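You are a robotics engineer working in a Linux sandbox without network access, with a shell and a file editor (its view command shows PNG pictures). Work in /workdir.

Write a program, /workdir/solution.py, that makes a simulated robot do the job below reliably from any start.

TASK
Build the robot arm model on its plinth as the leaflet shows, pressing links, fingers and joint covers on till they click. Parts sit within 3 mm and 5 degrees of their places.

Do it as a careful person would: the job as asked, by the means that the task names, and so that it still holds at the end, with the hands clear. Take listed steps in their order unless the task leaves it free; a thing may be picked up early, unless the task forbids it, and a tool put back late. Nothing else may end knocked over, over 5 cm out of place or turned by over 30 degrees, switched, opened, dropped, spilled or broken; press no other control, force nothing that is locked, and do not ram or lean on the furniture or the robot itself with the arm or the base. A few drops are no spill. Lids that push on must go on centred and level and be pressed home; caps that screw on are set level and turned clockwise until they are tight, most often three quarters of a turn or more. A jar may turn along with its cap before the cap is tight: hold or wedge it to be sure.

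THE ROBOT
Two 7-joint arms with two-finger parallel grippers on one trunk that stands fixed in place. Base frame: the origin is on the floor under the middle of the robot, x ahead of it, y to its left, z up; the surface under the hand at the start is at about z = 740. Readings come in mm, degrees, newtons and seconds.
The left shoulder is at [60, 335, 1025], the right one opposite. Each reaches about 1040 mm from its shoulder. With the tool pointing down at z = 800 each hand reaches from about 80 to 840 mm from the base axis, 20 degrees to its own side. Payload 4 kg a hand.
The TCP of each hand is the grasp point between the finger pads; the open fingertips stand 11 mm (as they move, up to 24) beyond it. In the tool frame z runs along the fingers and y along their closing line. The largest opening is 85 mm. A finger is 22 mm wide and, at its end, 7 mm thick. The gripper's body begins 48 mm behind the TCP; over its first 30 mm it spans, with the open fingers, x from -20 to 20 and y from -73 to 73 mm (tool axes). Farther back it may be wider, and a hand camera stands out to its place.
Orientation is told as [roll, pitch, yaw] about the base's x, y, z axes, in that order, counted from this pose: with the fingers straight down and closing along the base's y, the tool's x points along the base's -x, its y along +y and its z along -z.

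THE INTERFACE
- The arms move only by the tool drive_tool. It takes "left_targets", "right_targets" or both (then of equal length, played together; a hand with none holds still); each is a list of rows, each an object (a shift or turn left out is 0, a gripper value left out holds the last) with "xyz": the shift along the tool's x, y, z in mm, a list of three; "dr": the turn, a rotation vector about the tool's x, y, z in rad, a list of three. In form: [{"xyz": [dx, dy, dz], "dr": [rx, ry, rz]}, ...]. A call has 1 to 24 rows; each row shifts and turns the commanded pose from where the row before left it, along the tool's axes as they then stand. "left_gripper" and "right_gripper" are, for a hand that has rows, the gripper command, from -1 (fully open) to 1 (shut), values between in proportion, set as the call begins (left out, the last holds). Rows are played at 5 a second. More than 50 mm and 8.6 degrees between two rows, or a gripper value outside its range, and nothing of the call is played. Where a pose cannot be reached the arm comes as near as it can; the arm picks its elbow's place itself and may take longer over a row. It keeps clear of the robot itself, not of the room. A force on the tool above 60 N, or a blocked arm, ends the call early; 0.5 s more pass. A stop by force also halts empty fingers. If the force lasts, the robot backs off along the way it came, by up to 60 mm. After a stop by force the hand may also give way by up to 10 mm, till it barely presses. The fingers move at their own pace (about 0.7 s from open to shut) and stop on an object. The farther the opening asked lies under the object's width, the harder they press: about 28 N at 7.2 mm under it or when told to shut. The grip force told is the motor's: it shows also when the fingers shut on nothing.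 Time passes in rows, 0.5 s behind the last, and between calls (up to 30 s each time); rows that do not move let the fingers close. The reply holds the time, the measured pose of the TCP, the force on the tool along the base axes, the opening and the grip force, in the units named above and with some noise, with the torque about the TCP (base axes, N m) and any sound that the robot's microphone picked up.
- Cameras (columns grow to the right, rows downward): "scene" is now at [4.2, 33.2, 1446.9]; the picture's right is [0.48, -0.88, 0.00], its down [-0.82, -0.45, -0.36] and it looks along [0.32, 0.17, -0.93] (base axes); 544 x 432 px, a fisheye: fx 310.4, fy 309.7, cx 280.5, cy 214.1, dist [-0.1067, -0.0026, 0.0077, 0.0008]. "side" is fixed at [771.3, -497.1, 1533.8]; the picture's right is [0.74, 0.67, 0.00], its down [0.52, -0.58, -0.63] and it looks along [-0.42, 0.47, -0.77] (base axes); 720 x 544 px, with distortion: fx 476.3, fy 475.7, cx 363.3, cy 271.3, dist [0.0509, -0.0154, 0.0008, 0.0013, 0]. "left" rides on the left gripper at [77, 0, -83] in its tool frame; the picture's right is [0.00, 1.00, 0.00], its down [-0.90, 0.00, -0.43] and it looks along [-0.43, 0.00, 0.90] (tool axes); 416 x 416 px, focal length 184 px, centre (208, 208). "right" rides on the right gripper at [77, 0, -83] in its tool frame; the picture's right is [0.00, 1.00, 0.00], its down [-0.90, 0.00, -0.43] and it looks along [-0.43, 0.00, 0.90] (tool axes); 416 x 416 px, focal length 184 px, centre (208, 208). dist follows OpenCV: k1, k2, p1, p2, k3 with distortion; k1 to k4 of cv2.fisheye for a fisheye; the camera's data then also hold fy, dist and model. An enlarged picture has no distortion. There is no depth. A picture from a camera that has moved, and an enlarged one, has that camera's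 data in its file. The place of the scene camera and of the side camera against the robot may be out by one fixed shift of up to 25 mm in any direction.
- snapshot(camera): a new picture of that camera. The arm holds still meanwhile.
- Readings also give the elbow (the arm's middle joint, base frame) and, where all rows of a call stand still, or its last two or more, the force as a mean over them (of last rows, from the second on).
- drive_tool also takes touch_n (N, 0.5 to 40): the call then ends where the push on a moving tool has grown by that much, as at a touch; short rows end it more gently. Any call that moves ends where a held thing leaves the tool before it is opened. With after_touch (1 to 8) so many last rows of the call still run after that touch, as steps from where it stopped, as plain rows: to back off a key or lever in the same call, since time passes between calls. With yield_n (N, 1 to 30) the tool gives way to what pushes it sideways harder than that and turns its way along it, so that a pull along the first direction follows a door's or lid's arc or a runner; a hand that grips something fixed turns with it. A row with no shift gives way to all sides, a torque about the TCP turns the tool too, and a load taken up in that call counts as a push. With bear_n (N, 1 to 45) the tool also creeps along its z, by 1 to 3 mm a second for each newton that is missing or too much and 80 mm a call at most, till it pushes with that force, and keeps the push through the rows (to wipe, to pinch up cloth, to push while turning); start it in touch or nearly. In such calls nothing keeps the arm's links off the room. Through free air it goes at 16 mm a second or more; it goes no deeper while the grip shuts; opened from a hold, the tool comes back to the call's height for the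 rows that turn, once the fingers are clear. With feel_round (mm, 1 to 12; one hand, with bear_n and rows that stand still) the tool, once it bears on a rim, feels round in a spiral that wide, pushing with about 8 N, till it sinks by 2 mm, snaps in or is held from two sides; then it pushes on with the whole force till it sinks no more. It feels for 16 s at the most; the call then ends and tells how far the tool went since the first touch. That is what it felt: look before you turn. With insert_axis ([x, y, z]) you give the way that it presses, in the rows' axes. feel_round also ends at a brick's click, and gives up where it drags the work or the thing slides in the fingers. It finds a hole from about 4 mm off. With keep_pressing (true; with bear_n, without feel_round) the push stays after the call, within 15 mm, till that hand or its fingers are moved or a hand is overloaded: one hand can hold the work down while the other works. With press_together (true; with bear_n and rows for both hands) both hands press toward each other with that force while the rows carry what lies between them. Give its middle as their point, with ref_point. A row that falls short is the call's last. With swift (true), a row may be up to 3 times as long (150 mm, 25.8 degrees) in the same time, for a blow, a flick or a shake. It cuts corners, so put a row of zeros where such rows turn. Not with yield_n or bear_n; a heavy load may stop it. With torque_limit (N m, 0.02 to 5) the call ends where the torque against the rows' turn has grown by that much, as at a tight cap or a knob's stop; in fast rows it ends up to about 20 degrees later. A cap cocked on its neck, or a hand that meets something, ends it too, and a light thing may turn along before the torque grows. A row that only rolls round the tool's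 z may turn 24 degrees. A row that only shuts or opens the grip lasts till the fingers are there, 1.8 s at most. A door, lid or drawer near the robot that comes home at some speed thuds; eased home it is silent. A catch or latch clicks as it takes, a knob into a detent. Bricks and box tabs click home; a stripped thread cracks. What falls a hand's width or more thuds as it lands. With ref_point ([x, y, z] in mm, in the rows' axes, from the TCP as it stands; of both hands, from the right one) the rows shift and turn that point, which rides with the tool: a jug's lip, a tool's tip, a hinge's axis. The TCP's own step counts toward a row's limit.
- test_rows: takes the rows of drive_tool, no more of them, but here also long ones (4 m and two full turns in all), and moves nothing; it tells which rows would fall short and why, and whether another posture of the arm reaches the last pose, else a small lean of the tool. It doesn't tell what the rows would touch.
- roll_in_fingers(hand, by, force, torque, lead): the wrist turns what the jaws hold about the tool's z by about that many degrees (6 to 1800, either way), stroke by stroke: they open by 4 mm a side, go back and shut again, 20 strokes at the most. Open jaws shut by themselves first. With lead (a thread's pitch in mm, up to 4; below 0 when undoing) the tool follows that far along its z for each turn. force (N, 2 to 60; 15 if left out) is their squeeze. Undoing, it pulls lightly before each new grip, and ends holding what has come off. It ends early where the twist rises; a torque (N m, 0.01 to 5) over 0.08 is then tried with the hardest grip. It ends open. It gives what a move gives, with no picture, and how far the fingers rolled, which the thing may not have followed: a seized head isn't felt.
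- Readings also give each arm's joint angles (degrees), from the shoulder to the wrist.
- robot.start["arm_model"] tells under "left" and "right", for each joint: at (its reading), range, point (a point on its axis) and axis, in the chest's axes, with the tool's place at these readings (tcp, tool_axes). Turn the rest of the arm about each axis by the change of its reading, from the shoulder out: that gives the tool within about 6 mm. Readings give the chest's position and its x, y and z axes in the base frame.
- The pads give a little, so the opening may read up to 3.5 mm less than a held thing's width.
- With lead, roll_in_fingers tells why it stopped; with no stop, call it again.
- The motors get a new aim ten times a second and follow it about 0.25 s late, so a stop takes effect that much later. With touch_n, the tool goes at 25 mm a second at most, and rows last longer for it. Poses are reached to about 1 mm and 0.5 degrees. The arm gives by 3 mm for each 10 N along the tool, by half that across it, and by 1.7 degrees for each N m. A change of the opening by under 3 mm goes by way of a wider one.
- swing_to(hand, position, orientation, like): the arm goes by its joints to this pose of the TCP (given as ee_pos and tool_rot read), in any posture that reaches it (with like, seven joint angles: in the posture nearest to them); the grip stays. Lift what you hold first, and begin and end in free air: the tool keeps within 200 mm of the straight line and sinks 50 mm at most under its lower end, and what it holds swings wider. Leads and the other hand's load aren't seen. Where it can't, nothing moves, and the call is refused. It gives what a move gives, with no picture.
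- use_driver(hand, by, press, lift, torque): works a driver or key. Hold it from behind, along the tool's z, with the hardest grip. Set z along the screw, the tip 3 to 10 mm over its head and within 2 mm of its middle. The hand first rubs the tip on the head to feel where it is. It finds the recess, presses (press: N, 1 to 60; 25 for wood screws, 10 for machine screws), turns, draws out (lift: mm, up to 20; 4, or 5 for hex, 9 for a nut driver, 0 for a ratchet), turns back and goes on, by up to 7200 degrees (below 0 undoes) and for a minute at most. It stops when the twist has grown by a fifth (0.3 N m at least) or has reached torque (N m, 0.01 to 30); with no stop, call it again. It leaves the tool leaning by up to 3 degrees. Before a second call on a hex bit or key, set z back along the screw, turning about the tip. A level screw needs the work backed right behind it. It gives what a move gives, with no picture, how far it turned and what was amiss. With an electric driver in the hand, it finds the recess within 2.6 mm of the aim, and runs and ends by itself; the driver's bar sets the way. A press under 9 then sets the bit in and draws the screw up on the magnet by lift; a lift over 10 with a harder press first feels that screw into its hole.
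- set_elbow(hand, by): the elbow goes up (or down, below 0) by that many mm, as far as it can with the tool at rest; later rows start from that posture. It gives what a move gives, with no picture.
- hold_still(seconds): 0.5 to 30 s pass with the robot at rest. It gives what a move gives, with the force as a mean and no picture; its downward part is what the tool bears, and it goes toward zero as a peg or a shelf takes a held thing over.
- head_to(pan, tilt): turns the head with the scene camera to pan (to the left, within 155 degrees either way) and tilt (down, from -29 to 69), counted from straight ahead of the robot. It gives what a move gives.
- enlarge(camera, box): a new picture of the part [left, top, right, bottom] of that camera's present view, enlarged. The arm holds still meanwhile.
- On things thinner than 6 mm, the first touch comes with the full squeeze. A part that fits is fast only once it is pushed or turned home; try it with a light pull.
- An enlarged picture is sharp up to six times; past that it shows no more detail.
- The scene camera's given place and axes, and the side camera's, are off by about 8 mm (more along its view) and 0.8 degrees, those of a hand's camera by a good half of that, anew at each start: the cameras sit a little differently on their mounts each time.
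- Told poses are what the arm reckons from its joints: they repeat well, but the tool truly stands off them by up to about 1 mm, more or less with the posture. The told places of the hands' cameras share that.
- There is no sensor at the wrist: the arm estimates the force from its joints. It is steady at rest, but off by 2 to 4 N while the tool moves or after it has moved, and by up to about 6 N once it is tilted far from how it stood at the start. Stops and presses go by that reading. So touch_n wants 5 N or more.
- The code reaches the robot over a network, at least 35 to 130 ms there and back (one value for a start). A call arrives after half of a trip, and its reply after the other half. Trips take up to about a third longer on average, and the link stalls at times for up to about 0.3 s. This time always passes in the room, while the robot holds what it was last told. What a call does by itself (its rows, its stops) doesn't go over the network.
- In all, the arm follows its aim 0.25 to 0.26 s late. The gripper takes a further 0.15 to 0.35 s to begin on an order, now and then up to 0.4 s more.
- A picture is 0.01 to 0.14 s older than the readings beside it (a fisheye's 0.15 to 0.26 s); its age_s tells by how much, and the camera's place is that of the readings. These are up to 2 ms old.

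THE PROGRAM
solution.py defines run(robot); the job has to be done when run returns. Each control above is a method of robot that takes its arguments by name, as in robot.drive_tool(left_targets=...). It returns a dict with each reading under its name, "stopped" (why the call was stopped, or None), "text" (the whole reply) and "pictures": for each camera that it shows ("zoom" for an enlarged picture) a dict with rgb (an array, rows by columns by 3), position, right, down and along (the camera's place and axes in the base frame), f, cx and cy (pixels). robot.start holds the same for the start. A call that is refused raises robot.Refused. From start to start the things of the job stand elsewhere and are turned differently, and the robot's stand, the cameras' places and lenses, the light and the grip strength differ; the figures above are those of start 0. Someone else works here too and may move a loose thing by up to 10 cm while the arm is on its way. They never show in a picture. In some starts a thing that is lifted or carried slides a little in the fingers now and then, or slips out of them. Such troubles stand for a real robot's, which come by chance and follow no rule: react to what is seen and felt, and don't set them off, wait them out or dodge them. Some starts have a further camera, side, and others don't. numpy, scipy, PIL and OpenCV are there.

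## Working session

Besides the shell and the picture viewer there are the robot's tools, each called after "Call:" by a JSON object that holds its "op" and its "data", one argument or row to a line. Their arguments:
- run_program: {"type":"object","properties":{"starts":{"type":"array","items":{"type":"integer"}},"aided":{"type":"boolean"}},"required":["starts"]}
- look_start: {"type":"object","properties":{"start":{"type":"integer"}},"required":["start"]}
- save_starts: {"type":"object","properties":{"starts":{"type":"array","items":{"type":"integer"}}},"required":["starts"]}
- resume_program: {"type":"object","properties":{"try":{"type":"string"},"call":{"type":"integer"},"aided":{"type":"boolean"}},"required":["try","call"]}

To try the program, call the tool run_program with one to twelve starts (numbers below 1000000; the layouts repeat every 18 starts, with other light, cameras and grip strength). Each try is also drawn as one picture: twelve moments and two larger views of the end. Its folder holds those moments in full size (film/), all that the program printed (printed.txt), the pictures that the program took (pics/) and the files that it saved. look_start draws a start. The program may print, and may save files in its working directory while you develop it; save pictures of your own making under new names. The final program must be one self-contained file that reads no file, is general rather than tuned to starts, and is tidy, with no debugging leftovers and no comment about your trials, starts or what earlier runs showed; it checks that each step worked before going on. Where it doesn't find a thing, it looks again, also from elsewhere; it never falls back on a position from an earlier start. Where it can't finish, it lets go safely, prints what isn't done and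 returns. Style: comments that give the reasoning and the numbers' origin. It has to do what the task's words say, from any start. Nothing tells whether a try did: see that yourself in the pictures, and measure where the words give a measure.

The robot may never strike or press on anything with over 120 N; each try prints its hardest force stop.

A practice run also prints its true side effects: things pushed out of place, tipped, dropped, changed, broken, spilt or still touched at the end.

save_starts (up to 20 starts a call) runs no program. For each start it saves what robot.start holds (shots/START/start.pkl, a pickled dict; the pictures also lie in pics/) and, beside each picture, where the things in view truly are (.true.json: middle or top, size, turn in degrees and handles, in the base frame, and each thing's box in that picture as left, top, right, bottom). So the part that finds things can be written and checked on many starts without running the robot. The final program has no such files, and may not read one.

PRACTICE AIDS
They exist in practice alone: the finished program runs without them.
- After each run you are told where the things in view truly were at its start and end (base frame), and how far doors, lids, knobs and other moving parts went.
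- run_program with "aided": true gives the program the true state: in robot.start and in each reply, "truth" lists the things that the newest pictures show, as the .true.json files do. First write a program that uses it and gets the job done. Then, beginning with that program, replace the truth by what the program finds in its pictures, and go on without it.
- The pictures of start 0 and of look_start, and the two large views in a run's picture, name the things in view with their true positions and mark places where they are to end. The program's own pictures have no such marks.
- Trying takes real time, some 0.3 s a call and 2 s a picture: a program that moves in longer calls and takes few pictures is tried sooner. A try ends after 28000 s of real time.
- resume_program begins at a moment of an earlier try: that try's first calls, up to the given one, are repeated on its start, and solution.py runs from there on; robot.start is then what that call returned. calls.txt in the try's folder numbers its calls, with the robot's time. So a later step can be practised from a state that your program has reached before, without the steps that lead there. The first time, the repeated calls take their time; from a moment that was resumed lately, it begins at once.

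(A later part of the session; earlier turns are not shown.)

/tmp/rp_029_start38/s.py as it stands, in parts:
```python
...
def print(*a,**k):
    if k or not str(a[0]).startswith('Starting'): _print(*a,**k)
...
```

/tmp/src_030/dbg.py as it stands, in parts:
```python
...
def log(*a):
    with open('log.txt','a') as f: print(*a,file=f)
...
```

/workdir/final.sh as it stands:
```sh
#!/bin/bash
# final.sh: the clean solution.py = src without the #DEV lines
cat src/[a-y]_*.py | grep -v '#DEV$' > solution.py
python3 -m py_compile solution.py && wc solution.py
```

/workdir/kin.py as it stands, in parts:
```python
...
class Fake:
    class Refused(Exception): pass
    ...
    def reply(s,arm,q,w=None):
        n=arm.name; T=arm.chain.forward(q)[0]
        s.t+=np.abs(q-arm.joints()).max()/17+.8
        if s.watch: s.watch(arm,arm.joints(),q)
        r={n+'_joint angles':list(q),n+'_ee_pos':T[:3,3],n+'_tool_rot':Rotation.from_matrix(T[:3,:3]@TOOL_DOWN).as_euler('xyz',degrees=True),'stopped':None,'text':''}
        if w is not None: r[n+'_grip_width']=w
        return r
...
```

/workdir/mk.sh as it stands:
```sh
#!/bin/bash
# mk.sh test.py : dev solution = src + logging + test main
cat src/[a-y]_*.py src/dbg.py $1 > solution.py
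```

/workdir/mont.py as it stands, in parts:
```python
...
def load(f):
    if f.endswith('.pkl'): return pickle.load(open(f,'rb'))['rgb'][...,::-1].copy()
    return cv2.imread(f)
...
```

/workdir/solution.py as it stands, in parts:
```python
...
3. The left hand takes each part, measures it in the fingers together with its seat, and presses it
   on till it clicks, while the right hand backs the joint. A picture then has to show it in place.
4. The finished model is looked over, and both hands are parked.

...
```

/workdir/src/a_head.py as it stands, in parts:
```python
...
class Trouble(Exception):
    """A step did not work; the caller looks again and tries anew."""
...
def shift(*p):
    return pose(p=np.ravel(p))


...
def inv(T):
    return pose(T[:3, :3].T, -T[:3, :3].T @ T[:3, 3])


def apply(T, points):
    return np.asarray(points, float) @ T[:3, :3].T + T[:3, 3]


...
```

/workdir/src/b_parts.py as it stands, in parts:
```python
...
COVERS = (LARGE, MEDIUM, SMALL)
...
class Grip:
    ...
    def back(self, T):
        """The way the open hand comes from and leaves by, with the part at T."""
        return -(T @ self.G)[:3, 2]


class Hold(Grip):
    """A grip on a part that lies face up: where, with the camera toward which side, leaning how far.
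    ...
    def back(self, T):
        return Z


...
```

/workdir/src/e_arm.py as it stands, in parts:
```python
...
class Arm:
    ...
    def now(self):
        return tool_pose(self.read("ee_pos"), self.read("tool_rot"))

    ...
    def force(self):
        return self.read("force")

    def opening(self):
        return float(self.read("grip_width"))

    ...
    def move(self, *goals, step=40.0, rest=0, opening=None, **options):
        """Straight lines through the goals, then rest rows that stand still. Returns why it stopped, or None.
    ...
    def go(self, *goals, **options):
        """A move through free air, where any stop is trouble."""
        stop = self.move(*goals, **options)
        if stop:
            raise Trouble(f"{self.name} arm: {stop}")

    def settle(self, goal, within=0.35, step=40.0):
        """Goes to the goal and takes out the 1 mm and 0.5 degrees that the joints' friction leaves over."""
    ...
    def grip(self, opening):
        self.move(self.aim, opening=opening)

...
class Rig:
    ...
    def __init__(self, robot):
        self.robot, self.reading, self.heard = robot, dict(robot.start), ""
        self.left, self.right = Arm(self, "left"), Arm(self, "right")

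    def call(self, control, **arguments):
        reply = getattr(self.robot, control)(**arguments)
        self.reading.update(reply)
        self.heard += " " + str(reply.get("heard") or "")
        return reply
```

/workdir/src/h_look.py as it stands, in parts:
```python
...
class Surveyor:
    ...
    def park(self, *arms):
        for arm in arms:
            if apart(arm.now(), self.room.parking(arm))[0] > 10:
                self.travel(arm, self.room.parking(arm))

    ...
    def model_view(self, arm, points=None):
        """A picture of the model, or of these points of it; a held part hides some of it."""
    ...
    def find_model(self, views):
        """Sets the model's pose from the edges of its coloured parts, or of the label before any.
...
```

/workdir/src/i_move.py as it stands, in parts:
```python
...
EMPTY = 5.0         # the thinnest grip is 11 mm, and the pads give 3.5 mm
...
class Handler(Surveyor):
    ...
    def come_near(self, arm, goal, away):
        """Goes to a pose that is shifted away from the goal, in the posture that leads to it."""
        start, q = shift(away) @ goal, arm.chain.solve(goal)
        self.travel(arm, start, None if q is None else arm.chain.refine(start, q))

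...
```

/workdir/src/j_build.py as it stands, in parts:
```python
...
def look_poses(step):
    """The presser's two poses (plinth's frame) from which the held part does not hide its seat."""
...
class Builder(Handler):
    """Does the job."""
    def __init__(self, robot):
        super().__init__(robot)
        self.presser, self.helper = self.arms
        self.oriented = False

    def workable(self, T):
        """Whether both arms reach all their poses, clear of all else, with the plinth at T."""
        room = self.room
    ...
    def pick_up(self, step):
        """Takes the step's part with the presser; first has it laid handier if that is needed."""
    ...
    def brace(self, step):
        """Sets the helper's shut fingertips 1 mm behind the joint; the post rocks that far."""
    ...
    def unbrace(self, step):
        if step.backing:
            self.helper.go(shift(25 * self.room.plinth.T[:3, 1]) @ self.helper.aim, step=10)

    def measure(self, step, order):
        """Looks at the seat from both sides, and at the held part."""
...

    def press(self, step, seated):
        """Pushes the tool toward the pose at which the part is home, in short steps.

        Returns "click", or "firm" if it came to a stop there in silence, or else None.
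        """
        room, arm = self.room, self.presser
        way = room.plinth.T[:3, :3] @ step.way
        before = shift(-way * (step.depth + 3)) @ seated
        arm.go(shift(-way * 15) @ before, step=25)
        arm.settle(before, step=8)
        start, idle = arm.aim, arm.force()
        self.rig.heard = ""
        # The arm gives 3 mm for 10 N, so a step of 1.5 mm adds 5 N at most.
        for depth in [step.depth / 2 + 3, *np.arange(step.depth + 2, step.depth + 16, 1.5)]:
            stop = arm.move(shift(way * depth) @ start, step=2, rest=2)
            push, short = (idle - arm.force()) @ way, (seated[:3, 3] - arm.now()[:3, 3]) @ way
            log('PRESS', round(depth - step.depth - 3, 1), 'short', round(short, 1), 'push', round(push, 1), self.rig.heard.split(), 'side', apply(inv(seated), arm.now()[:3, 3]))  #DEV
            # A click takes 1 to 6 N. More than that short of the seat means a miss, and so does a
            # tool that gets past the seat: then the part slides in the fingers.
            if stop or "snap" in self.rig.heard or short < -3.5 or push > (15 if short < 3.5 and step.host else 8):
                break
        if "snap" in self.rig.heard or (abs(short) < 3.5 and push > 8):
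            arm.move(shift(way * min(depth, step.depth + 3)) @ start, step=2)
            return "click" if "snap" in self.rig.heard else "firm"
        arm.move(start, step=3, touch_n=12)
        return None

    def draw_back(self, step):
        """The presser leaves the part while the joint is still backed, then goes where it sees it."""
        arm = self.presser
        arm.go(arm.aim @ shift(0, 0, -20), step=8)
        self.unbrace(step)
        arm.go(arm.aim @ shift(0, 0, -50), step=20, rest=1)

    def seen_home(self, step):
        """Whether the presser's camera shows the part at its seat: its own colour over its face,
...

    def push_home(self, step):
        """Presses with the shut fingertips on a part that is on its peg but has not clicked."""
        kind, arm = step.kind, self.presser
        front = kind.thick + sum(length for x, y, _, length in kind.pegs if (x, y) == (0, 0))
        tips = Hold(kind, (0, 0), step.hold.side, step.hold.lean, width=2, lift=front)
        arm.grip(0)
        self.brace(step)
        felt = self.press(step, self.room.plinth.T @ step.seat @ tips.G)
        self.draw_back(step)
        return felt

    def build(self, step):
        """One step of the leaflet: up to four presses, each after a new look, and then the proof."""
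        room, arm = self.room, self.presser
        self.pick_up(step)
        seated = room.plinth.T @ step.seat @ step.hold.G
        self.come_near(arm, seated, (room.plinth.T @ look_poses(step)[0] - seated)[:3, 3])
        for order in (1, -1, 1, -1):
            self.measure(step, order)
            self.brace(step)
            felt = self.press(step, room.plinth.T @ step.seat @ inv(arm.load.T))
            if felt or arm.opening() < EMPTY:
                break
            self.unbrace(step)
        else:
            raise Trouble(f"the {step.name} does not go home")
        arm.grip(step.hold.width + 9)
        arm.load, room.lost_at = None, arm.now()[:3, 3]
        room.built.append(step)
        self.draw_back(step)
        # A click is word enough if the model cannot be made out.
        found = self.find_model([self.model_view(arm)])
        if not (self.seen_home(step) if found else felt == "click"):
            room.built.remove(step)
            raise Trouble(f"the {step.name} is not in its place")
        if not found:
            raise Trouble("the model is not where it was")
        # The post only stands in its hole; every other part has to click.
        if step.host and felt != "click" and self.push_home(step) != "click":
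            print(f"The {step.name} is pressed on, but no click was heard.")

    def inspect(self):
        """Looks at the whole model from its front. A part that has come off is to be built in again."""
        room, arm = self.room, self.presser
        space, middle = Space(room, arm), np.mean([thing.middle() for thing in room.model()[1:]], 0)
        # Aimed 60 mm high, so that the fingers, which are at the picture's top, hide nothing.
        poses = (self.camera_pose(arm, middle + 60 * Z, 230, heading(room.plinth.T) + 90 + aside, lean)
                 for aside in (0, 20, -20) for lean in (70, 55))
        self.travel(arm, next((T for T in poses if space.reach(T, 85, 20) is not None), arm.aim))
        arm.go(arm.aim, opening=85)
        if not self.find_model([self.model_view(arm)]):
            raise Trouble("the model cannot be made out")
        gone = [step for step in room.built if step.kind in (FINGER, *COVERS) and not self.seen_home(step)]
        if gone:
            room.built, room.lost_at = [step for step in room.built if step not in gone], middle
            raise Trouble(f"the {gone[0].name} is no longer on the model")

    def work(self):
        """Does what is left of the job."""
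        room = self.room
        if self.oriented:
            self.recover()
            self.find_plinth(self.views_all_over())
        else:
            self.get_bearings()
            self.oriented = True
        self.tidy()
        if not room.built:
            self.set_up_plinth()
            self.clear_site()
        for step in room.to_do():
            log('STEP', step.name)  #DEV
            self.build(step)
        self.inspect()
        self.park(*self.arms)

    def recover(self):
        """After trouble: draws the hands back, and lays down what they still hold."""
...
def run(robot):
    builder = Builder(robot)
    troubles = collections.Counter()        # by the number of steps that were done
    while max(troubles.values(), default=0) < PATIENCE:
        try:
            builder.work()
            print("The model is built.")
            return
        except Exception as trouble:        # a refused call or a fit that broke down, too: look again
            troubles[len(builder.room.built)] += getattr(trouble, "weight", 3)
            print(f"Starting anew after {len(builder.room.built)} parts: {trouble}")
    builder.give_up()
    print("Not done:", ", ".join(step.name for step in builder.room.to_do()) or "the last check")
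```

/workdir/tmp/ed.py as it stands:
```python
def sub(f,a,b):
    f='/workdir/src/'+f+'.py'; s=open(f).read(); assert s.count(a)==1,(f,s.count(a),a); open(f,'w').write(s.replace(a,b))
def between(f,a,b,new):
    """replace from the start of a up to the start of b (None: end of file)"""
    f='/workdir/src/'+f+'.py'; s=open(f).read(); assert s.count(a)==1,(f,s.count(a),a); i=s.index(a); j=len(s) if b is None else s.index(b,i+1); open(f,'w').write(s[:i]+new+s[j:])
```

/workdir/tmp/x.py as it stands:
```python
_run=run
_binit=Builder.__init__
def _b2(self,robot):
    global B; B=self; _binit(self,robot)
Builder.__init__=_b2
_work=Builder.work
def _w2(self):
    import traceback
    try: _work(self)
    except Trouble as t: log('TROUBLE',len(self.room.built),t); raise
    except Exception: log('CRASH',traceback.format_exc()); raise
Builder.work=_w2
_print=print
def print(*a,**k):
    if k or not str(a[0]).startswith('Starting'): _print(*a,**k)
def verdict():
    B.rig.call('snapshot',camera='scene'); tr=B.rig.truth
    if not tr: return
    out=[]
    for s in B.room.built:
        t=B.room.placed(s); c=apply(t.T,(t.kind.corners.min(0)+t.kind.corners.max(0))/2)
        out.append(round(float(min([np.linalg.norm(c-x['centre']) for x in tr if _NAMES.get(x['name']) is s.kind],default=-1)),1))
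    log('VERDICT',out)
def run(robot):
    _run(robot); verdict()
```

```bash
cd /workdir; python3 - <<'E'
import pickle,collections
for run in ('030_start56','030_start57'):
    c=collections.Counter()
    with open(f'runs/{run}/rec.pkl','rb') as f:
        while True:
            try: k,a,r=pickle.load(f)
            except EOFError: break
            if isinstance(r,dict): c[repr(r.get('heard','--'))]+=1
    print(c)
E
grep -oh "heard: [a-z, ]*" runs/0[12]*/log.txt runs/030*/log.txt | sort | uniq -c; sed -n 120,261p src/f_room.py
```

```text
Counter({"'--'": 1184, "'snap'": 2, "'pop, thud'": 1, "'thud'": 1})
Counter({"'--'": 731, "'snap'": 8, "'pop'": 1})
      1 heard: pop
      2 heard: pop, thud
    412 heard: snap
     22 heard: thud
      4 heard: thud, thud
        points = np.vstack([room.points(but), *(thing.points() for thing in more)])
        other = arm.other()
        T, self.others = limbs(other.chain, other.chain.solve(room.parking(other)) if parked else other.joints())
        self.points = np.vstack([points, apply(T, hand_points(other))])
        self.tree = cKDTree(self.points)

    def gap(self, q, opening, load=None, at_table=False):
        """The least distance (mm) from the arm to anything, up to 45; at_table, the table is no
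        obstacle to the pads, nor to the rest of the hand while that stays 4 mm over it."""
        T, balls = limbs(self.chain, q)
        heights = undersides(T, opening) - self.room.level
        gaps = [45.0, *(heights[2:][heights[2:] < 4] - 4 if at_table else heights)]
        local = apply(inv(T), self.points)
        local = local[np.all(np.abs(local - (15, 0, -85)) < (123, 120, 155), axis=1)]      # the hand and 45 mm
        gaps += [from_hand(local, opening).min(initial=45),
                 np.min(from_hand(apply(inv(T), self.others[:, :3]), opening) - self.others[:, 3])]
        if load:
            held = apply(T @ load.T, load.kind.points[::3])
            balls = np.vstack([balls, np.c_[held, np.zeros(len(held))]])
        nearest = np.min([self.tree.query(balls[:, :3], distance_upper_bound=110)[0], balls[:, 2] - self.room.level,
                          np.min(cdist(balls[:, :3], self.others[:, :3]) - self.others[:, 3], 1)], 0)
        return min(*gaps, np.min(nearest - balls[:, 3]))

    def reach(self, goal, opening, least, **options):
        """Joint angles for the pose if the arm keeps that far from everything there, else None."""
        q = self.chain.solve(goal)
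        return q if q is not None and self.gap(q, opening, **options) >= least else None

    def slack_rule(self, ends, least, scatter):
        """A function that tells for a posture how much gap is to spare; below 0 it is ruled out.

        The arm keeps least mm from everything. A load stays so far from the table's edge that it
        would not fall off, and farther when it is higher. Near the way's ends, less has to do.
        """
        arm, room = self.arm, self.room

        def spare(q):
            T, margin = self.chain.forward(q)[0], 0
            if arm.load:
                middle = apply(T, arm.load.middle())
                margin = room.inside(middle) - scatter * (110 + middle[2] - room.level)
            return T[:3, 3], np.array([self.gap(q, arm.opening(), arm.load) - least, margin])

        def slack(q):
            here, has = spare(q)
            eased = [had - (3, 10) + np.linalg.norm(here - there) / 4 for there, had in at_ends]
            gap, margin = has - np.min([(0, 0), *eased], 0)
            return gap if margin >= 0 else -1

        at_ends = [spare(q) for q in ends]
        return slack

    def link(self, a, b, slack):
        """Postures that lead from a to b, by the joints' straight way or else the tool's; or None."""
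        lever = np.array([950, 950, 650, 700, 400, 400, 150])       # mm from each axis, at most

        def free(a, b):
            length, done = np.abs(np.radians(b - a)) @ lever, 0.0
            while done < length:
                spare = slack(a + (b - a) * done / length)
                if spare < 0:
                    return False
                done += spare + 8       # nothing comes nearer by more than it moves
            return True

        between = {share: a + (b - a) * share for share in (0.5, 0.25, 0.75)}
        if all(slack(q) >= 0 for q in between.values()) and free(a, b):
            return [b]
        start, end = (self.chain.forward(q)[0][:3, 3] for q in (a, b))
        for share, q in between.items():
            q = self.chain.refine(pose(self.chain.forward(q)[0][:3, :3], start + (end - start) * share), q)
            if q is None or not self.chain.within(q, 0.5) or slack(q) < 0:
                return None
            between[share] = q
        way = [between[share] for share in sorted(between)] + [b]
        return way if all(map(free, [a, *way], way)) else None

    def waypoints(self, start, end):
        """Postures to go by: up and back from either end, high over the table, low round the model."""
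        chain, room = self.chain, self.room
        found = [chain.refine(shift(0, 0, up) @ chain.forward(q)[0] @ shift(0, 0, -back), q) for q in (start, end)
                 for up, back in ((50, 0), (50, 60), (130, 0), (130, 90), (230, 40))]
        vias = [chain.solve(tool_pose((x, y * chain.side, room.level + 320), (0, 0, 180)))
                for x, y in ((420, 150), (420, 300), (420, 0), (560, 200))]
        if self.arm.load and room.plinth:
            upright = min(start, end, key=lambda q: chain.forward(q)[0][2, 2])
            T = chain.forward(upright)[0]
            vias += [chain.refine(pose(T[:3, :3], (x, y, T[2, 3])), upright)
                     for radius in (165, 205) for x, y in circle(*room.plinth.T[:2, 3], radius, 12)]
        found += [np.r_[q[:6], spin] for q in vias if q is not None for spin in np.linspace(start[6], end[6], 3)]
        return [q for q in found if q is not None and chain.within(q, 0.5)]

    def detours(self, start, end):
        """More postures, for when those leave no way: scattered round either end and between them."""
        rng = np.random.default_rng(0)
        found = [self.chain.refine(shift(rng.normal((0, 0, 60), 70)) @ self.chain.forward(q)[0], q)
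                 for q in (start, end) for _ in range(25)]
        found += [start + (end - start) * rng.uniform(0, 1, 7) - rng.uniform(0, 30) * np.eye(7)[1] for _ in range(50)]
        return [q for q in found if q is not None and self.chain.within(q, 0.5)]

    def route(self, end, least, scatter, detours=False):
        """Postures that lead to the end, or None. The cheapest chain of waypoints is checked, and a
        link that is blocked is struck out. Time costs the more, the higher a load could fall."""
        start, load = self.arm.joints(), self.arm.load
        slack = self.slack_rule((start, end), least, scatter)
        if not load and (way := self.link(start, end, slack)):
            return way
        vias = self.waypoints(start, end) + (self.detours(start, end) if detours else [])
        nodes = np.array([start, end, *(q for q in vias if slack(q) > 0)])
        heights = np.array([apply(self.chain.forward(q)[0], load.middle())[2] - self.room.level if load else 0
                            for q in nodes])
        risk = 1 + (heights / 100) ** 2
        # Time goes by the joint that turns most; a stop costs as much as 15 degrees.
        price = (cdist(nodes, nodes, "chebyshev") + 15) * (risk[:, None] + risk)
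        link = functools.cache(lambda i, j: self.link(nodes[i], nodes[j], slack))
        while (after := dijkstra(price.T, indices=1, return_predecessors=True)[1])[0] >= 0:
            way, k = [], 0
            while k != 1 and link(k, after[k]):
                way, k = way + link(k, after[k]), after[k]
            if k == 1:
                return way
            price[k, after[k]] = np.inf
        return None

    def travel(self, goal, q=None):
        """Brings the tool to the goal through free air."""
        q = self.chain.solve(goal) if q is None else q
        if q is None:
            raise Trouble(f"a pose is out of the {self.arm.name} arm's reach")
        here = self.arm.joints()
        # 18 mm cover what a swing strays from the planned way; less has to do only in a tight place.
        way = self.route(q, 18, 0.4) or self.route(q, 10, 0.25) or self.route(q, 5, 0, detours=True)
        if not way:
            raise Trouble(f"no free way for the {self.arm.name} arm")
        if self.arm.load: log('ROUTE', len(way), [(*apply(self.chain.forward(k)[0], self.arm.load.middle()).round().tolist(), round(self.room.inside(apply(self.chain.forward(k)[0], self.arm.load.middle())))) for k in (here, *way)])  #DEV
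        for there in way:
            # In a long swing the robot may choose a way of its own, most of all with a load.
            n = int(np.max(np.abs(there - here) / (50, 50, 50, 50, 50, 50, 70))) + 1
            for k in np.linspace(here, there, n + 1)[1:]:
                self.arm.swing(k)
            here = there
        self.arm.aim = self.chain.forward(q)[0]
```

```bash
cd /workdir/tmp; cat > t.py <<'E'
from ed import *
sub('e_arm','''        self.robot, self.reading, self.heard = robot, dict(robot.start), ""
''','''        self.robot, self.reading = robot, dict(robot.start)
        self.snaps = self.pops = 0      # how often a joint was heard to click home, and to come apart
''')
sub('e_arm','''        self.heard += " " + str(reply.get("heard") or "")
''','''        self.snaps += str(reply.get("heard")).count("snap")
        self.pops += str(reply.get("heard")).count("pop")
''')
sub('j_build','''        self.oriented = False

''','''        self.oriented = False
        self.silent = 0         # joints that are pressed home, though no click was heard

''')
between('j_build','    def press(self, step, seated):','    def draw_back','''    def press(self, step, seated):
        """Pushes the tool toward the pose at which the part is home, in short steps.

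        True if the part clicked or came to a firm stop there; else the tool goes back.
        """
        rig, arm = self.rig, self.presser
        way, home = self.room.plinth.T[:3, :3] @ step.way, step.depth + 3
        before = shift(-way * home) @ seated
        arm.go(shift(-way * 15) @ before, step=25)
        arm.settle(before, step=8)
        start, idle, snaps = arm.aim, arm.force(), rig.snaps
        # The arm gives 3 mm for 10 N, so a step of 1.5 mm adds 5 N at most.
        for depth in [home - step.depth / 2, *np.arange(home - 1, home + 13, 1.5)]:
            stop = arm.move(shift(way * depth) @ start, step=2, rest=2)
            push, short = (idle - arm.force()) @ way, (seated[:3, 3] - arm.now()[:3, 3]) @ way
            log('PRESS', round(depth - home, 1), 'short', round(short, 1), 'push', round(push, 1), ['snap'] * (rig.snaps - snaps), 'side', apply(inv(seated), arm.now()[:3, 3]))  #DEV
            # A click takes 1 to 6 N. More than that short of the seat means a miss, and so does a
            # tool that gets past the seat: then the part slides in the fingers.
            if stop or rig.snaps > snaps or short < -3.5 or push > (15 if short < 3.5 and step.host else 8):
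                break
        if rig.snaps > snaps or (abs(short) < 3.5 and push > 8):
            # Back by no more than the arm has given: a pull of a few N undoes a cover's click.
            arm.move(shift(way * min(depth, home - short + 0.5)) @ start, step=2)
            return True
        # A part that sticks on its peg may yet slip home as the push eases, and must then be let go.
        for depth in np.linspace(depth, 0, int(depth / 2) + 2):
            arm.move(shift(way * depth) @ start, step=2, rest=1)
            if rig.snaps > snaps:
                log('LATE SNAP', round(depth - home, 1))  #DEV
                arm.move(shift(way * max(depth, home)) @ start, step=2)
                return True
        return False

''')
between('j_build','    def push_home(self, step):','    def inspect','''    def push_home(self, step):
        """Presses with the shut fingertips on a part that is on its peg."""
        room, kind, arm = self.room, step.kind, self.presser
        front = kind.thick + sum(length for x, y, _, length in kind.pegs if (x, y) == (0, 0))
        tips = Hold(kind, (0, 0), step.hold.side, step.hold.lean, width=2, lift=front)
        seated = room.plinth.T @ step.seat @ tips.G
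        log('PUSH HOME', step.name)  #DEV
        arm.grip(0)
        self.come_near(arm, seated, -50 * room.plinth.T[:3, 1])
        self.brace(step)
        self.press(step, seated)
        self.draw_back(step)

    def make_fast(self):
        """While a click is owed, for none came or a joint popped open, presses the joints again.

        The newest is the likeliest. The post only stands in its hole, and a cover passes the push on.
        """
        rig, joined = self.rig, [step for step in self.room.built if step.host]
        covered = [step.host for step in joined if step.kind in COVERS]
        for step in reversed(joined):
            if rig.snaps - rig.pops + self.silent < len(joined) and step not in covered:
                self.push_home(step)
        self.silent = len(joined) - (rig.snaps - rig.pops)

    def build(self, step):
        """One step of the leaflet: up to four presses, each after a new look, and then the proof."""
        room, arm, snaps = self.room, self.presser, self.rig.snaps
        self.pick_up(step)
        seated = room.plinth.T @ step.seat @ step.hold.G
        self.come_near(arm, seated, (room.plinth.T @ look_poses(step)[0] - seated)[:3, 3])
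        for order in (1, -1, 1, -1):
            self.measure(step, order)
            self.brace(step)
            if self.press(step, room.plinth.T @ step.seat @ inv(arm.load.T)) or arm.opening() < EMPTY:
                break
            self.unbrace(step)
        else:
            raise Trouble(f"the {step.name} does not go home")
        arm.grip(step.hold.width + 9)
        arm.load, room.lost_at = None, arm.now()[:3, 3]
        room.built.append(step)
        self.draw_back(step)
        # A click is word enough if the model cannot be made out.
        found = self.find_model([self.model_view(arm)])
        if not (self.seen_home(step) if found else self.rig.snaps > snaps):
            room.built.remove(step)
            raise Trouble(f"the {step.name} is not in its place")
        if not found:
            raise Trouble("the model is not where it was")
        self.make_fast()

''')
sub('j_build','''        self.inspect()
        self.park(*self.arms)
''','''        self.inspect()
        self.make_fast()
        self.park(*self.arms)
''')
sub('j_build','''            print("The model is built.")
''','''            print("The model is built" + (", but not every click was heard." if builder.silent > 0 else "."))
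''')
E
python3 t.py; cd ..
cat > tmp/resume.py <<'E'

# ---- dev: feed an earlier try's replies up to call UPTO, then go on with the real robot
class Fed:
    def __init__(s,robot):
        s.real=robot; s.Refused=robot.Refused; s.k=0; s.f=open(RUN+'/rec.pkl','rb'); s.start=s.dec(_pk.load(s.f)[2])
    def dec(s,r): return dict(r,pictures={k:dict(p,rgb=cv2.imdecode(p['rgb'],1)) for k,p in r['pictures'].items()})
    def __getattr__(s,name):
        if s.k>=UPTO: return getattr(s.real,name)
        def f(**a):
            c,b,r=_pk.load(s.f)
            if c!=name: raise SystemExit('differs at %d'%s.k)
            if isinstance(r,str): raise s.Refused(r)
            s.k+=1
            if s.k==UPTO: log('LIVE'); _print('live from',s.real.start['time'],r['time'])
            return s.dec(r)
        return f
_run2=run
def run(robot): _run2(Fed(robot))
E
echo "RUN,UPTO='/workdir/runs/030_start56',301" > tmp/which.py; ./mk.sh "tmp/x.py tmp/resume.py tmp/which.py"; python3 -c "import solution"; grep -n "def mk\|cat " mk.sh
```

```text
3:cat src/[a-y]_*.py src/dbg.py $1 > solution.py
```

```bash
cd /workdir; grep -h "^HOME" runs/029*/log.txt runs/030*/log.txt | awk '{print $NF}' | sort -n | uniq -c | head -8
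```

```text
     17 0.99
    307 1.0
```

Call:
{"op": "resume_program", "data": {
  "try": "030_start56",
  "call": 301
}}

```text
start 56: the program ran to its end; ended at 1174 s after 382 calls; force stops 0; side effects: none; picture: runs/031_start56/film.png
truly, at the start (base frame, mm): model plinth middle [422.0, -190.0, 753.0], turned -13.0 degrees; shoulder post middle [366.0, 27.0, 755.0], turned -58.0 degrees; upper arm link middle [354.0, 208.0, 753.0], turned 105.0 degrees; forearm link middle [549.0, 48.0, 752.0], turned -82.0 degrees; gripper body middle [284.0, -123.0, 751.0], turned -179.0 degrees; gripper finger middle [493.0, -320.0, 746.0], turned -3.0 degrees; gripper finger middle [524.0, -59.0, 746.0], turned 97.0 degrees; large joint cover middle [611.0, -354.0, 746.0], turned 173.0 degrees; medium joint cover middle [552.0, -220.0, 746.0], turned -100.0 degrees; small joint cover middle [450.0, -77.0, 746.0], turned -59.0 degrees; orange t-shirt middle [453.0, -616.0, 756.0], its own corners (two of the hem, then the upper outer ends) [[313.0, -707.0, 742.0], [425.0, -579.0, 741.0], [474.0, -584.0, 745.0], [256.0, -637.0, 749.0]], the middle of its top edge [442.0, -510.0, 743.0], 33% lying open; robot model leaflet middle [769.0, -88.0, 873.0], turned -85.0 degrees
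truly, at the end (base frame, mm): model plinth middle [500.0, -30.0, 753.0], turned -180.0 degrees; shoulder post middle [518.0, -49.0, 795.0], turned -180.0 degrees; upper arm link middle [533.0, -29.0, 862.0], turned -180.0 degrees; forearm link middle [500.0, -13.0, 917.0], turned -180.0 degrees; gripper body middle [444.0, 1.0, 914.0], turned -180.0 degrees; gripper finger middle [427.0, 8.0, 875.0], turned -180.0 degrees; gripper finger middle [461.0, 8.0, 876.0], turned -180.0 degrees; large joint cover middle [518.0, -22.0, 817.0], turned 5.0 degrees; medium joint cover middle [552.0, -5.0, 909.0], turned -10.0 degrees; small joint cover middle [444.0, 10.0, 928.0], turned -177.0 degrees; orange t-shirt middle [453.0, -616.0, 756.0], its own corners (two of the hem, then the upper outer ends) [[313.0, -707.0, 742.0], [425.0, -579.0, 741.0], [474.0, -584.0, 745.0], [256.0, -637.0, 749.0]], the middle of its top edge [442.0, -510.0, 743.0], 33% lying open
live from 519.5 519.5
The model is built.
```

```bash
cd /workdir; awk '/^LIVE/{f=1} f' runs/031_start56/log.txt | head -14 | cut -c1-220; awk '/^LIVE/{f=1} f' runs/031_start56/log.txt | grep "PRESS\|LATE\|PUSH\|TROUBLE\|CRASH\|HOME\|STEP\|pop" | cut -c1-120
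```

```text
LIVE
   #301 519.5 drive l 4  [552.4, 2.6, 909.7] [-92.5, 10.3, -6.5] F [3.7, 2.6, 0.2] w 39.7 23.1 q [-21, 78, -41, 85, -58, 64, -135]  
PRESS -1.0 short 4.3 push 8.5 [] side [-0.79 -0.66 -4.46]
   #302 548.5 drive l 2  [551.2, -1.0, 909.5] [-92.5, 10.3, -7.0] F [4.2, -2.7, -1.3] w 39.7 22.8 q [-20, 78, -41, 85, -58, 64, -135]  ['heard: snap']
LATE SNAP -1.0
   #303 549.3 drive l 1  [551.2, -1.5, 909.5] [-92.3, 10.4, -7.0] F [3.6, -1.8, -1.2] w 39.7 22.7 q [-20, 78, -41, 85, -58, 64, -135]  
   #304 550.5 drive l 1 {'left_gripper': -0.15} [551.2, -1.5, 909.5] [-92.3, 10.4, -7.0] F [3.4, -4.1, -1.0] w 48.7 0.1 q [-20, 78, -41, 85, -58, 64, -135]  
   #305 551.8 drive l 3  [553.4, 18.5, 908.5] [-92.3, 10.4, -7.0] F [3.3, -5.2, -0.3] w 48.7 0.0 q [-22, 78, -40, 85, -57, 66, -136]  
   #306 553.0 drive r 3  [551.6, -94.5, 909.2] [2.1, 68.2, -88.7] F [-0.5, 0.1, 1.3] w 0.0 14.6 q [-33, 61, -45, 97, -43, 46, 129]  
   #307 554.4 drive l 4  [559.6, 67.6, 906.9] [-92.3, 10.4, -7.0] F [2.8, -4.9, -2.3] w 48.7 0.0 q [-26, 78, -39, 83, -53, 70, -138]  
MODEL 1 0.75 [500.47 -31.58 737.36] [2.17 0.55] -178.99 
HOME forearm 1.0
STEP gripper body
   #310 557.1 swing r 0  [505.4, -261.8, 973.4] [9.4, 39.4, -75.7] F [0.4, -0.5, 1.0] w 0.0 14.2 q [-45, 38, -46, 95, -16, 62, 114]  
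PRESS -1.0 short 4.3 push 8.5 [] side [-0.79 -0.66 -4.46]
LATE SNAP -1.0
HOME forearm 1.0
STEP gripper body
PRESS -4.5 short 5.4 push 4.0 [] side [-0.45  0.03 -5.4 ]
PRESS -1.0 short 1.1 push 2.1 [] side [-0.48 -0.24 -1.1 ]
PRESS 0.5 short 0.6 push 1.6 [] side [-0.38 -0.26 -0.6 ]
PRESS 2.0 short -0.6 push 3.8 [] side [-0.39 -0.11  0.6 ]
PRESS 3.5 short -1.1 push 5.7 ['snap'] side [-0.58  0.07  1.11]
HOME gripper body 1.0
STEP inner finger
PRESS -4.0 short 5.4 push 4.5 [] side [ 0.6  -0.32 -5.45]
PRESS -1.0 short 1.1 push 1.5 ['snap'] side [ 0.46  0.29 -1.15]
HOME inner finger 1.0
STEP outer finger
PRESS -4.0 short 5.8 push 3.2 [] side [-0.13 -0.33 -5.8 ]
PRESS -1.0 short 1.5 push -0.2 [] side [ 0.04  0.07 -1.49]
PRESS 0.5 short 0.5 push 2.1 [] side [-0.09  0.37 -0.5 ]
PRESS 2.0 short -0.9 push 4.2 ['snap'] side [0.57 0.37 0.92]
HOME outer finger 1.0
STEP small cover
PRESS -3.5 short 3.3 push -0.7 [] side [ 0.61  0.14 -3.27]
PRESS -1.0 short 1.0 push -0.3 [] side [ 0.2  -0.15 -0.99]
PRESS 0.5 short -0.2 push -0.6 [] side [ 0.15 -0.25  0.21]
PRESS 2.0 short -1.3 push 1.3 ['snap'] side [ 0.2  -0.25  1.31]
HOME small cover 1.0
STEP medium cover
PRESS -3.5 short 3.7 push -0.7 [] side [ 0.6   0.32 -3.74]
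PRESS -1.0 short 1.7 push -0.8 [] side [ 0.22  0.33 -1.65]
PRESS 0.5 short 0.5 push -0.6 [] side [ 0.17 -0.17 -0.46]
PRESS 2.0 short -1.0 push 2.0 ['snap'] side [ 0.51 -0.18  0.96]
HOME medium cover 1.0
STEP large cover
PRESS -3.5 short 4.0 push 0.8 [] side [-0.34 -0.11 -4.04]
PRESS -1.0 short 2.3 push 2.9 [] side [ 0.03 -0.42 -2.37]
PRESS 0.5 short 0.7 push 4.0 [] side [ 0.49 -0.33 -0.81]
PRESS 2.0 short -0.4 push 5.2 [] side [ 0.8  -0.64  0.26]
PRESS 3.5 short -1.0 push 5.6 ['snap'] side [ 1.56 -0.25  0.79]
HOME large cover 1.0
HOME inner finger 1.0
HOME outer finger 1.0
HOME small cover 1.0
HOME medium cover 1.0
HOME large cover 1.0
```

View /workdir/runs/031_start56/film.png

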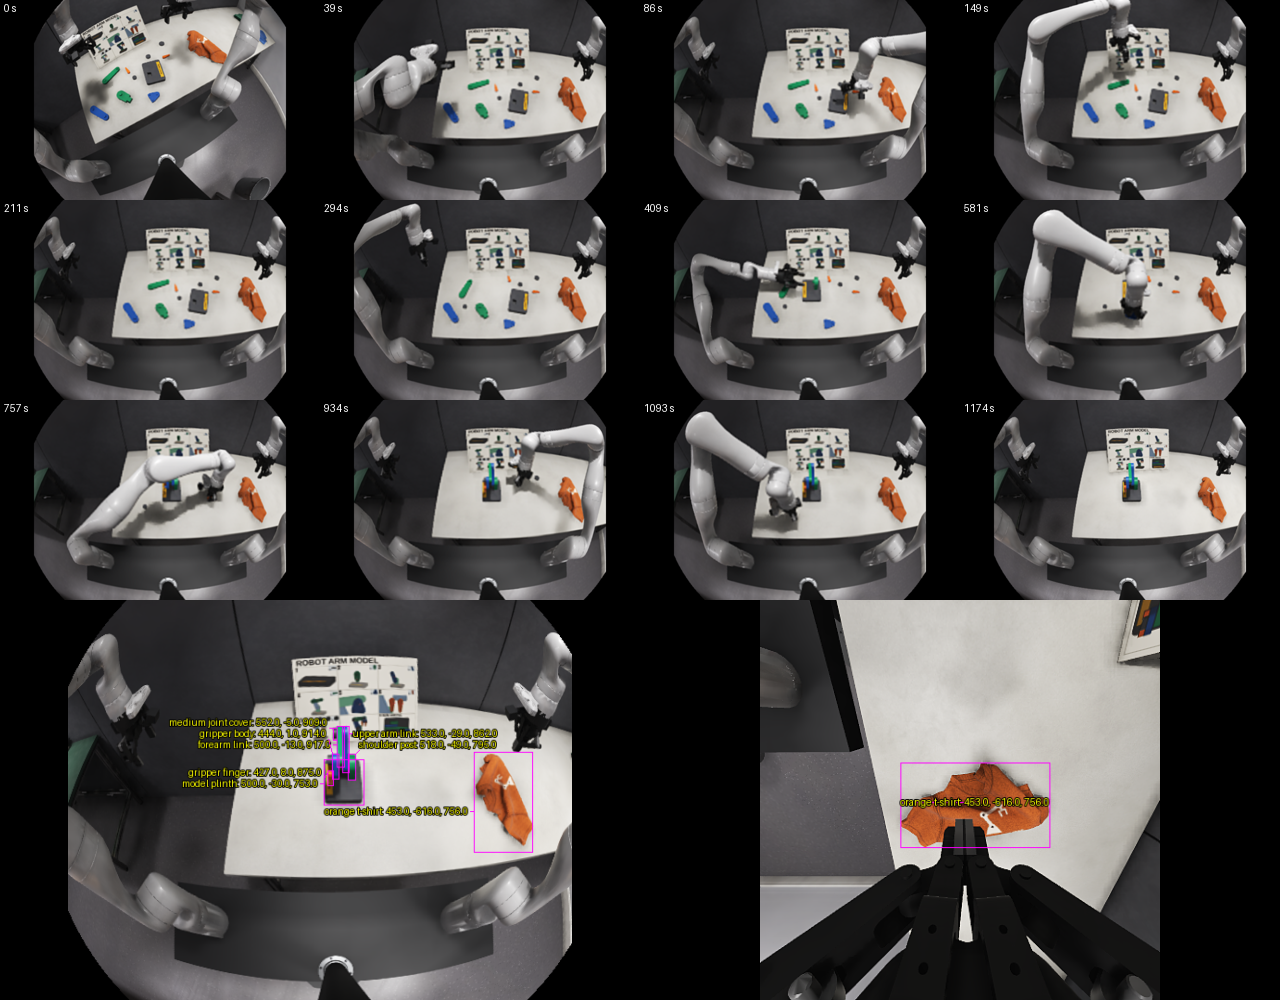

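```bash
cd /workdir; rm -rf /tmp/src_031; cp -r src /tmp/src_031; echo "RUN,UPTO='/workdir/runs/030_start57',716" > tmp/which.py; cat >> tmp/which.py <<'E'
# the old try's presses that missed had fewer calls: play those with the old way back
_press_new=Builder.press
def _press_old(self, step, seated):
    if self.rig.robot.k>=UPTO: return _press_new(self,step,seated)
    rig, arm = self.rig, self.presser
    way = self.room.plinth.T[:3, :3] @ step.way
    before = shift(-way * (step.depth + 3)) @ seated
    arm.go(shift(-way * 15) @ before, step=25)
    arm.settle(before, step=8)
    start, idle, snaps = arm.aim, arm.force(), rig.snaps
    for depth in [step.depth / 2 + 3, *np.arange(step.depth + 2, step.depth + 16, 1.5)]:
        stop = arm.move(shift(way * depth) @ start, step=2, rest=2)
        push, short = (idle - arm.force()) @ way, (seated[:3, 3] - arm.now()[:3, 3]) @ way
        if stop or rig.snaps>snaps or short < -3.5 or push > (15 if short < 3.5 and step.host else 8): break
    if rig.snaps>snaps or (abs(short) < 3.5 and push > 8):
        arm.move(shift(way * min(depth, step.depth + 3)) @ start, step=2); return True
    arm.move(start, step=3, touch_n=12); return False
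Builder.press=_press_old
E
./mk.sh "tmp/x.py tmp/resume.py tmp/which.py"; python3 -c "import solution"; sed -n 715,717p runs/030_start57/calls.txt; grep -c REFUSED runs/030_start57/log.txt
```

```text
715 1216.2 s drive_tool
716 1217.4 s drive_tool
717 1218.7 s drive_tool
0
```

Call:
{"op": "resume_program", "data": {
  "try": "030_start57",
  "call": 716
}}

```text
start 57: the program ran to its end; ended at 1311 s after 41 calls; force stops 0; side effects: none; picture: runs/032_start57/film.png
truly, at the start (base frame, mm): model plinth middle [404.0, 156.0, 753.0], turned -7.0 degrees; shoulder post middle [554.0, 282.0, 755.0], turned 106.0 degrees; upper arm link middle [402.0, 315.0, 753.0], turned -108.0 degrees; forearm link middle [589.0, 115.0, 752.0], turned -23.0 degrees; gripper body middle [331.0, -24.0, 751.0], turned 166.0 degrees; gripper finger middle [687.0, -317.0, 746.0], turned 57.0 degrees; gripper finger middle [601.0, -21.0, 746.0], turned -161.0 degrees; large joint cover middle [448.0, -150.0, 746.0], turned 110.0 degrees; medium joint cover middle [532.0, -213.0, 746.0], turned -158.0 degrees; small joint cover middle [451.0, -364.0, 746.0], turned 112.0 degrees; robot model leaflet middle [809.0, 39.0, 873.0], turned -96.0 degrees
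truly, at the end (base frame, mm): model plinth middle [520.0, -11.0, 753.0], turned 180.0 degrees; shoulder post middle [538.0, -30.0, 795.0], turned 180.0 degrees; upper arm link middle [554.0, -10.0, 862.0], turned 180.0 degrees; forearm link middle [521.0, 6.0, 917.0], turned 180.0 degrees; gripper body middle [465.0, 20.0, 913.0], turned 180.0 degrees; gripper finger middle [449.0, 28.0, 875.0], turned 180.0 degrees; gripper finger middle [483.0, 28.0, 876.0], turned 180.0 degrees; large joint cover middle [538.0, -3.0, 817.0], turned 5.0 degrees; medium joint cover middle [573.0, 14.0, 909.0], turned -1.0 degrees; small joint cover middle [465.0, 29.0, 928.0], turned 5.0 degrees; orange t-shirt middle [503.0, -566.0, 756.0], its own corners (two of the hem, then the upper outer ends) [[363.0, -657.0, 742.0], [474.0, -529.0, 741.0], [523.0, -534.0, 745.0], [305.0, -587.0, 749.0]], the middle of its top edge [492.0, -460.0, 743.0], 33% lying open
live from 1217.4 1217.4
The model is built.
```

```bash
cd /workdir; awk '/^LIVE/{f=1} f' runs/032_start57/log.txt | cut -c1-200 | sed 's/ q \[[^]]*\]//'
```

```text
LIVE
   #716 1217.4 drive l 3  [539.7, 15.7, 818.2] [-5.5, 80.8, 83.7] F [0.1, -0.8, 0.9] w 38.1 23.0  ['heard: pop']
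   #717 1248.6 drive l 1 {'left_gripper': -0.11} [540.0, 15.6, 817.9] [-5.4, 80.8, 83.8] F [0.9, -1.0, 1.1] w 47.2 0.1  
   #718 1249.9 drive l 3  [539.8, 35.6, 821.6] [-5.3, 80.8, 83.9] F [0.5, -0.9, 0.7] w 47.2 0.0  
   #719 1251.2 drive r 3  [538.7, -98.3, 816.5] [1.2, 67.7, -89.8] F [1.1, 1.3, 3.8] w 0.0 18.3  
   #720 1252.6 drive l 4  [540.2, 85.4, 829.1] [-5.5, 80.8, 83.7] F [1.3, 0.4, 1.1] w 47.2 0.0  
MODEL 1 0.83 [524.07 -11.89 736.85] [1.44 1.43] 179.45 
HOME large cover 1.0
PUSH HOME large cover
   #723 1254.6 drive l 1 {'left_gripper': 1.0} [540.1, 85.1, 829.1] [-5.4, 80.8, 83.8] F [1.4, 0.3, 1.0] w 0.0 18.2  
   #724 1255.7 swing l 0  [541.3, 75.7, 814.9] [-11.6, 83.4, 78.0] F [-0.4, -0.4, 1.1] w 0.0 18.4  
   #725 1257.3 drive r 5  [539.4, -77.5, 814.2] [3.1, 68.5, -87.8] F [1.0, -0.4, 3.7] w 0.0 18.3  
   #726 1258.6 drive r 3  [539.5, -73.0, 814.2] [3.1, 68.5, -87.8] F [0.5, -0.2, 3.0] w 0.0 18.8  
   #727 1259.6 drive l 2  [540.5, 51.3, 815.7] [-11.3, 83.4, 78.3] F [0.2, -0.7, 0.8] w 0.0 18.6  
   #728 1261.0 drive l 4  [540.6, 36.4, 815.7] [-11.2, 83.4, 78.4] F [0.7, -0.2, 1.1] w 0.0 18.4  
   #729 1262.2 drive l 3  [540.6, 36.5, 815.7] [-11.2, 83.3, 78.4] F [0.7, 0.1, 0.9] w 0.0 19.0  
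   #730 1263.5 drive l 3  [540.5, 36.6, 816.7] [-11.3, 83.3, 78.3] F [0.5, 0.4, 0.8] w 0.0 18.1  
   #731 1264.7 drive l 3  [540.6, 36.1, 816.2] [-15.5, 83.2, 74.2] F [0.0, 0.2, 1.4] w 0.0 18.7  
   #732 1265.9 drive l 3  [540.5, 36.4, 815.9] [-12.0, 83.3, 77.3] F [-0.7, 0.1, 1.2] w 0.0 18.3  
   #733 1267.8 drive l 6  [540.6, 29.2, 816.0] [-11.9, 83.3, 77.4] F [0.2, 0.3, 2.1] w 0.0 17.8  
PRESS -3.5 short 3.0 push 0.2 [] side [-0.68 -0.1  -2.89]
   #734 1269.2 drive l 4  [540.3, 27.5, 816.2] [-12.0, 83.3, 77.3] F [0.7, 1.8, 1.6] w 0.0 12.8  
PRESS -1.0 short 1.3 push 1.7 [] side [-0.28  0.18 -1.22]
   #735 1270.5 drive l 3  [540.6, 25.9, 816.6] [-12.2, 83.4, 77.2] F [0.5, 2.4, 1.8] w 0.0 13.5  
PRESS 0.5 short -0.4 push 2.3 [] side [ 0.29 -0.15  0.32]
   #736 1271.7 drive l 3  [540.5, 25.0, 816.6] [-12.2, 83.4, 77.1] F [0.4, 3.3, 2.2] w 0.0 13.0  ['heard: snap']
PRESS 2.0 short -1.3 push 3.2 ['snap'] side [ 0.4  -0.05  1.21]
   #737 1272.6 drive l 1  [540.5, 25.0, 816.6] [-12.2, 83.4, 77.1] F [0.3, 3.3, 2.1] w 0.0 13.4  
   #738 1273.8 drive l 3  [540.5, 44.3, 818.1] [-12.1, 83.3, 77.2] F [0.4, -0.3, 0.4] w 0.0 18.3  
   #739 1275.0 drive r 3  [539.9, -98.6, 814.9] [3.1, 68.5, -87.9] F [1.7, 0.7, 3.5] w 0.0 18.1  
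   #740 1276.5 drive l 4  [541.3, 93.9, 824.6] [-12.1, 83.3, 77.3] F [-0.3, 0.5, 0.9] w 0.0 18.3  
   #741 1280.3 swing l 0  [539.8, 97.5, 871.5] [68.2, 43.0, 160.2] F [-0.2, 0.0, 1.0] w 0.0 17.9  
   #742 1284.0 swing l 0  [533.6, 99.3, 917.1] [64.4, -1.1, 174.1] F [-0.2, -1.5, 1.2] w 0.0 18.2  
   #743 1287.7 swing l 0  [523.1, 100.3, 962.5] [43.3, -36.4, -153.2] F [0.1, -0.5, 1.2] w 0.0 18.0  
   #744 1291.5 swing l 0  [509.0, 99.8, 1006.2] [-0.1, -44.1, -90.9] F [-0.1, -1.9, 0.8] w 0.0 18.5  
   #745 1293.1 drive l 1 {'left_gripper': -1.0} [509.1, 99.8, 1006.3] [0.0, -44.1, -90.9] F [-0.3, -2.1, 0.7] w 85.3 0.1  
MODEL 1 0.9 [523.53 -14.98 738.21] [3.11 0.93] 179.49 
HOME inner finger 1.0
HOME outer finger 1.0
HOME small cover 1.0
HOME medium cover 1.0
HOME large cover 1.0
   #752 1298.4 swing l 0  [500.2, 219.2, 1015.1] [29.5, -11.0, -157.1] F [-0.7, -1.1, 0.1] w 85.3 0.1  
   #753 1302.3 swing l 0  [468.8, 344.3, 1029.5] [11.7, 11.5, 147.5] F [0.0, -0.4, -0.3] w 85.3 0.0  
   #754 1306.2 swing l 0  [410.5, 465.0, 1059.9] [-0.3, -0.2, 90.2] F [-0.5, -1.4, -0.5] w 85.3 0.2  
   #755 1308.4 swing r 0  [514.7, -274.3, 930.0] [11.0, 40.8, -73.4] F [1.5, 1.5, 1.7] w 0.0 18.0  
   #756 1310.6 swing r 0  [410.5, -465.2, 1059.5] [0.0, 0.2, -90.1] F [2.3, 0.4, 1.2] w 0.0 18.0  
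```

```bash
cd /workdir/tmp; cat > t.py <<'E'
from ed import *
sub('a_head','''   on till it clicks, while the right hand backs the joint. A picture then has to show it in place.
''','''   on till it clicks, while the right hand backs the joint. A picture then has to show it in place,
   and a joint that stayed silent or was heard to pop open is pressed again.
''')
E
python3 t.py; cd ..; ./final.sh; python3 tmp/lint.py; grep -n "DEV\|log(\|show(\|open(" solution.py | head; wc -l solution.py; python3 -c "import solution"; rm -rf /tmp/src_033; cp -r src /tmp/src_033; cp solution.py /tmp/solution_033.py
```

```text
  2379  15523 121385 solution.py
unused run 2367
unused local T back
long [] 30
triple blank []
no 2 blanks []
['        return (2 * np.clip(np.log((b + 10) / (r + 10)), -0.25, 0.15) - np.log(value)', '    darker = np.log(np.median(value[-1]) / np.percentile(value[:-1], 15))']
474:        return (2 * np.clip(np.log((b + 10) / (r + 10)), -0.25, 0.15) - np.log(value)
1411:    darker = np.log(np.median(value[-1]) / np.percentile(value[:-1], 15))
2379 solution.py
```

```bash
cd /workdir; cat tmp/lint.py | head -40; grep -n "back = " solution.py | head -20
```

```text
import ast,re,collections
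src=open('/workdir/solution.py').read(); tree=ast.parse(src)
words=collections.Counter(re.findall(r'\w+',src))
for n in ast.walk(tree):
    names=[]
    if isinstance(n,(ast.FunctionDef,ast.ClassDef)): names=[n.name]
    elif isinstance(n,(ast.Import,ast.ImportFrom)): names=[a.asname or a.name for a in n.names]
    elif isinstance(n,ast.Attribute) and isinstance(n.ctx,ast.Store): names=[n.attr]
    for x in names:
        if words[x]<2: print('unused',x,n.lineno)
    if isinstance(n,ast.FunctionDef):
        st={m.id for m in ast.walk(n) if isinstance(m,ast.Name) and isinstance(m.ctx,ast.Store)}|{a.arg for a in n.args.args}
        ld={m.id for m in ast.walk(n) if isinstance(m,ast.Name) and isinstance(m.ctx,ast.Load)}
        for x in st-ld-{'_','self'}: print('unused local',x,n.name)
for n in tree.body:
    if isinstance(n,ast.Assign):
        for t in ast.walk(n.targets[0]):
            if isinstance(t,ast.Name) and words[t.id]<2: print('unused const',t.id)
L=src.split('\n')
print('long',[(i+1,len(l)) for i,l in enumerate(L) if len(l)>120], sum(len(l)>110 for l in L))
print('triple blank',[i for i in range(len(L)-2) if not(L[i] or L[i+1] or L[i+2])])
print('no 2 blanks',[i+1 for i in range(2,len(L)) if L[i].startswith('# ---') and not L[i-1].startswith('#') and (L[i-1] or L[i-2])])
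print([l for l in L if re.search(r'\blog\(|DEV|\bshow\(|trial|start \d|run \d',l)])
448:            front, back = piece[depth > 0, None], piece[depth <= 0]
1787:        room, name, back = self.room, thing.kind.name, hold.back(thing.T)
1931:            start, back = thing.T @ tips.G, HOVER * tips.back(thing.T)
1980:    back = step.backing.seat
2161:        back = self.room.plinth.T[:3, 1]
2336:            space, back = Space(room, arm), arm.aim @ shift(0, 0, -60)
```

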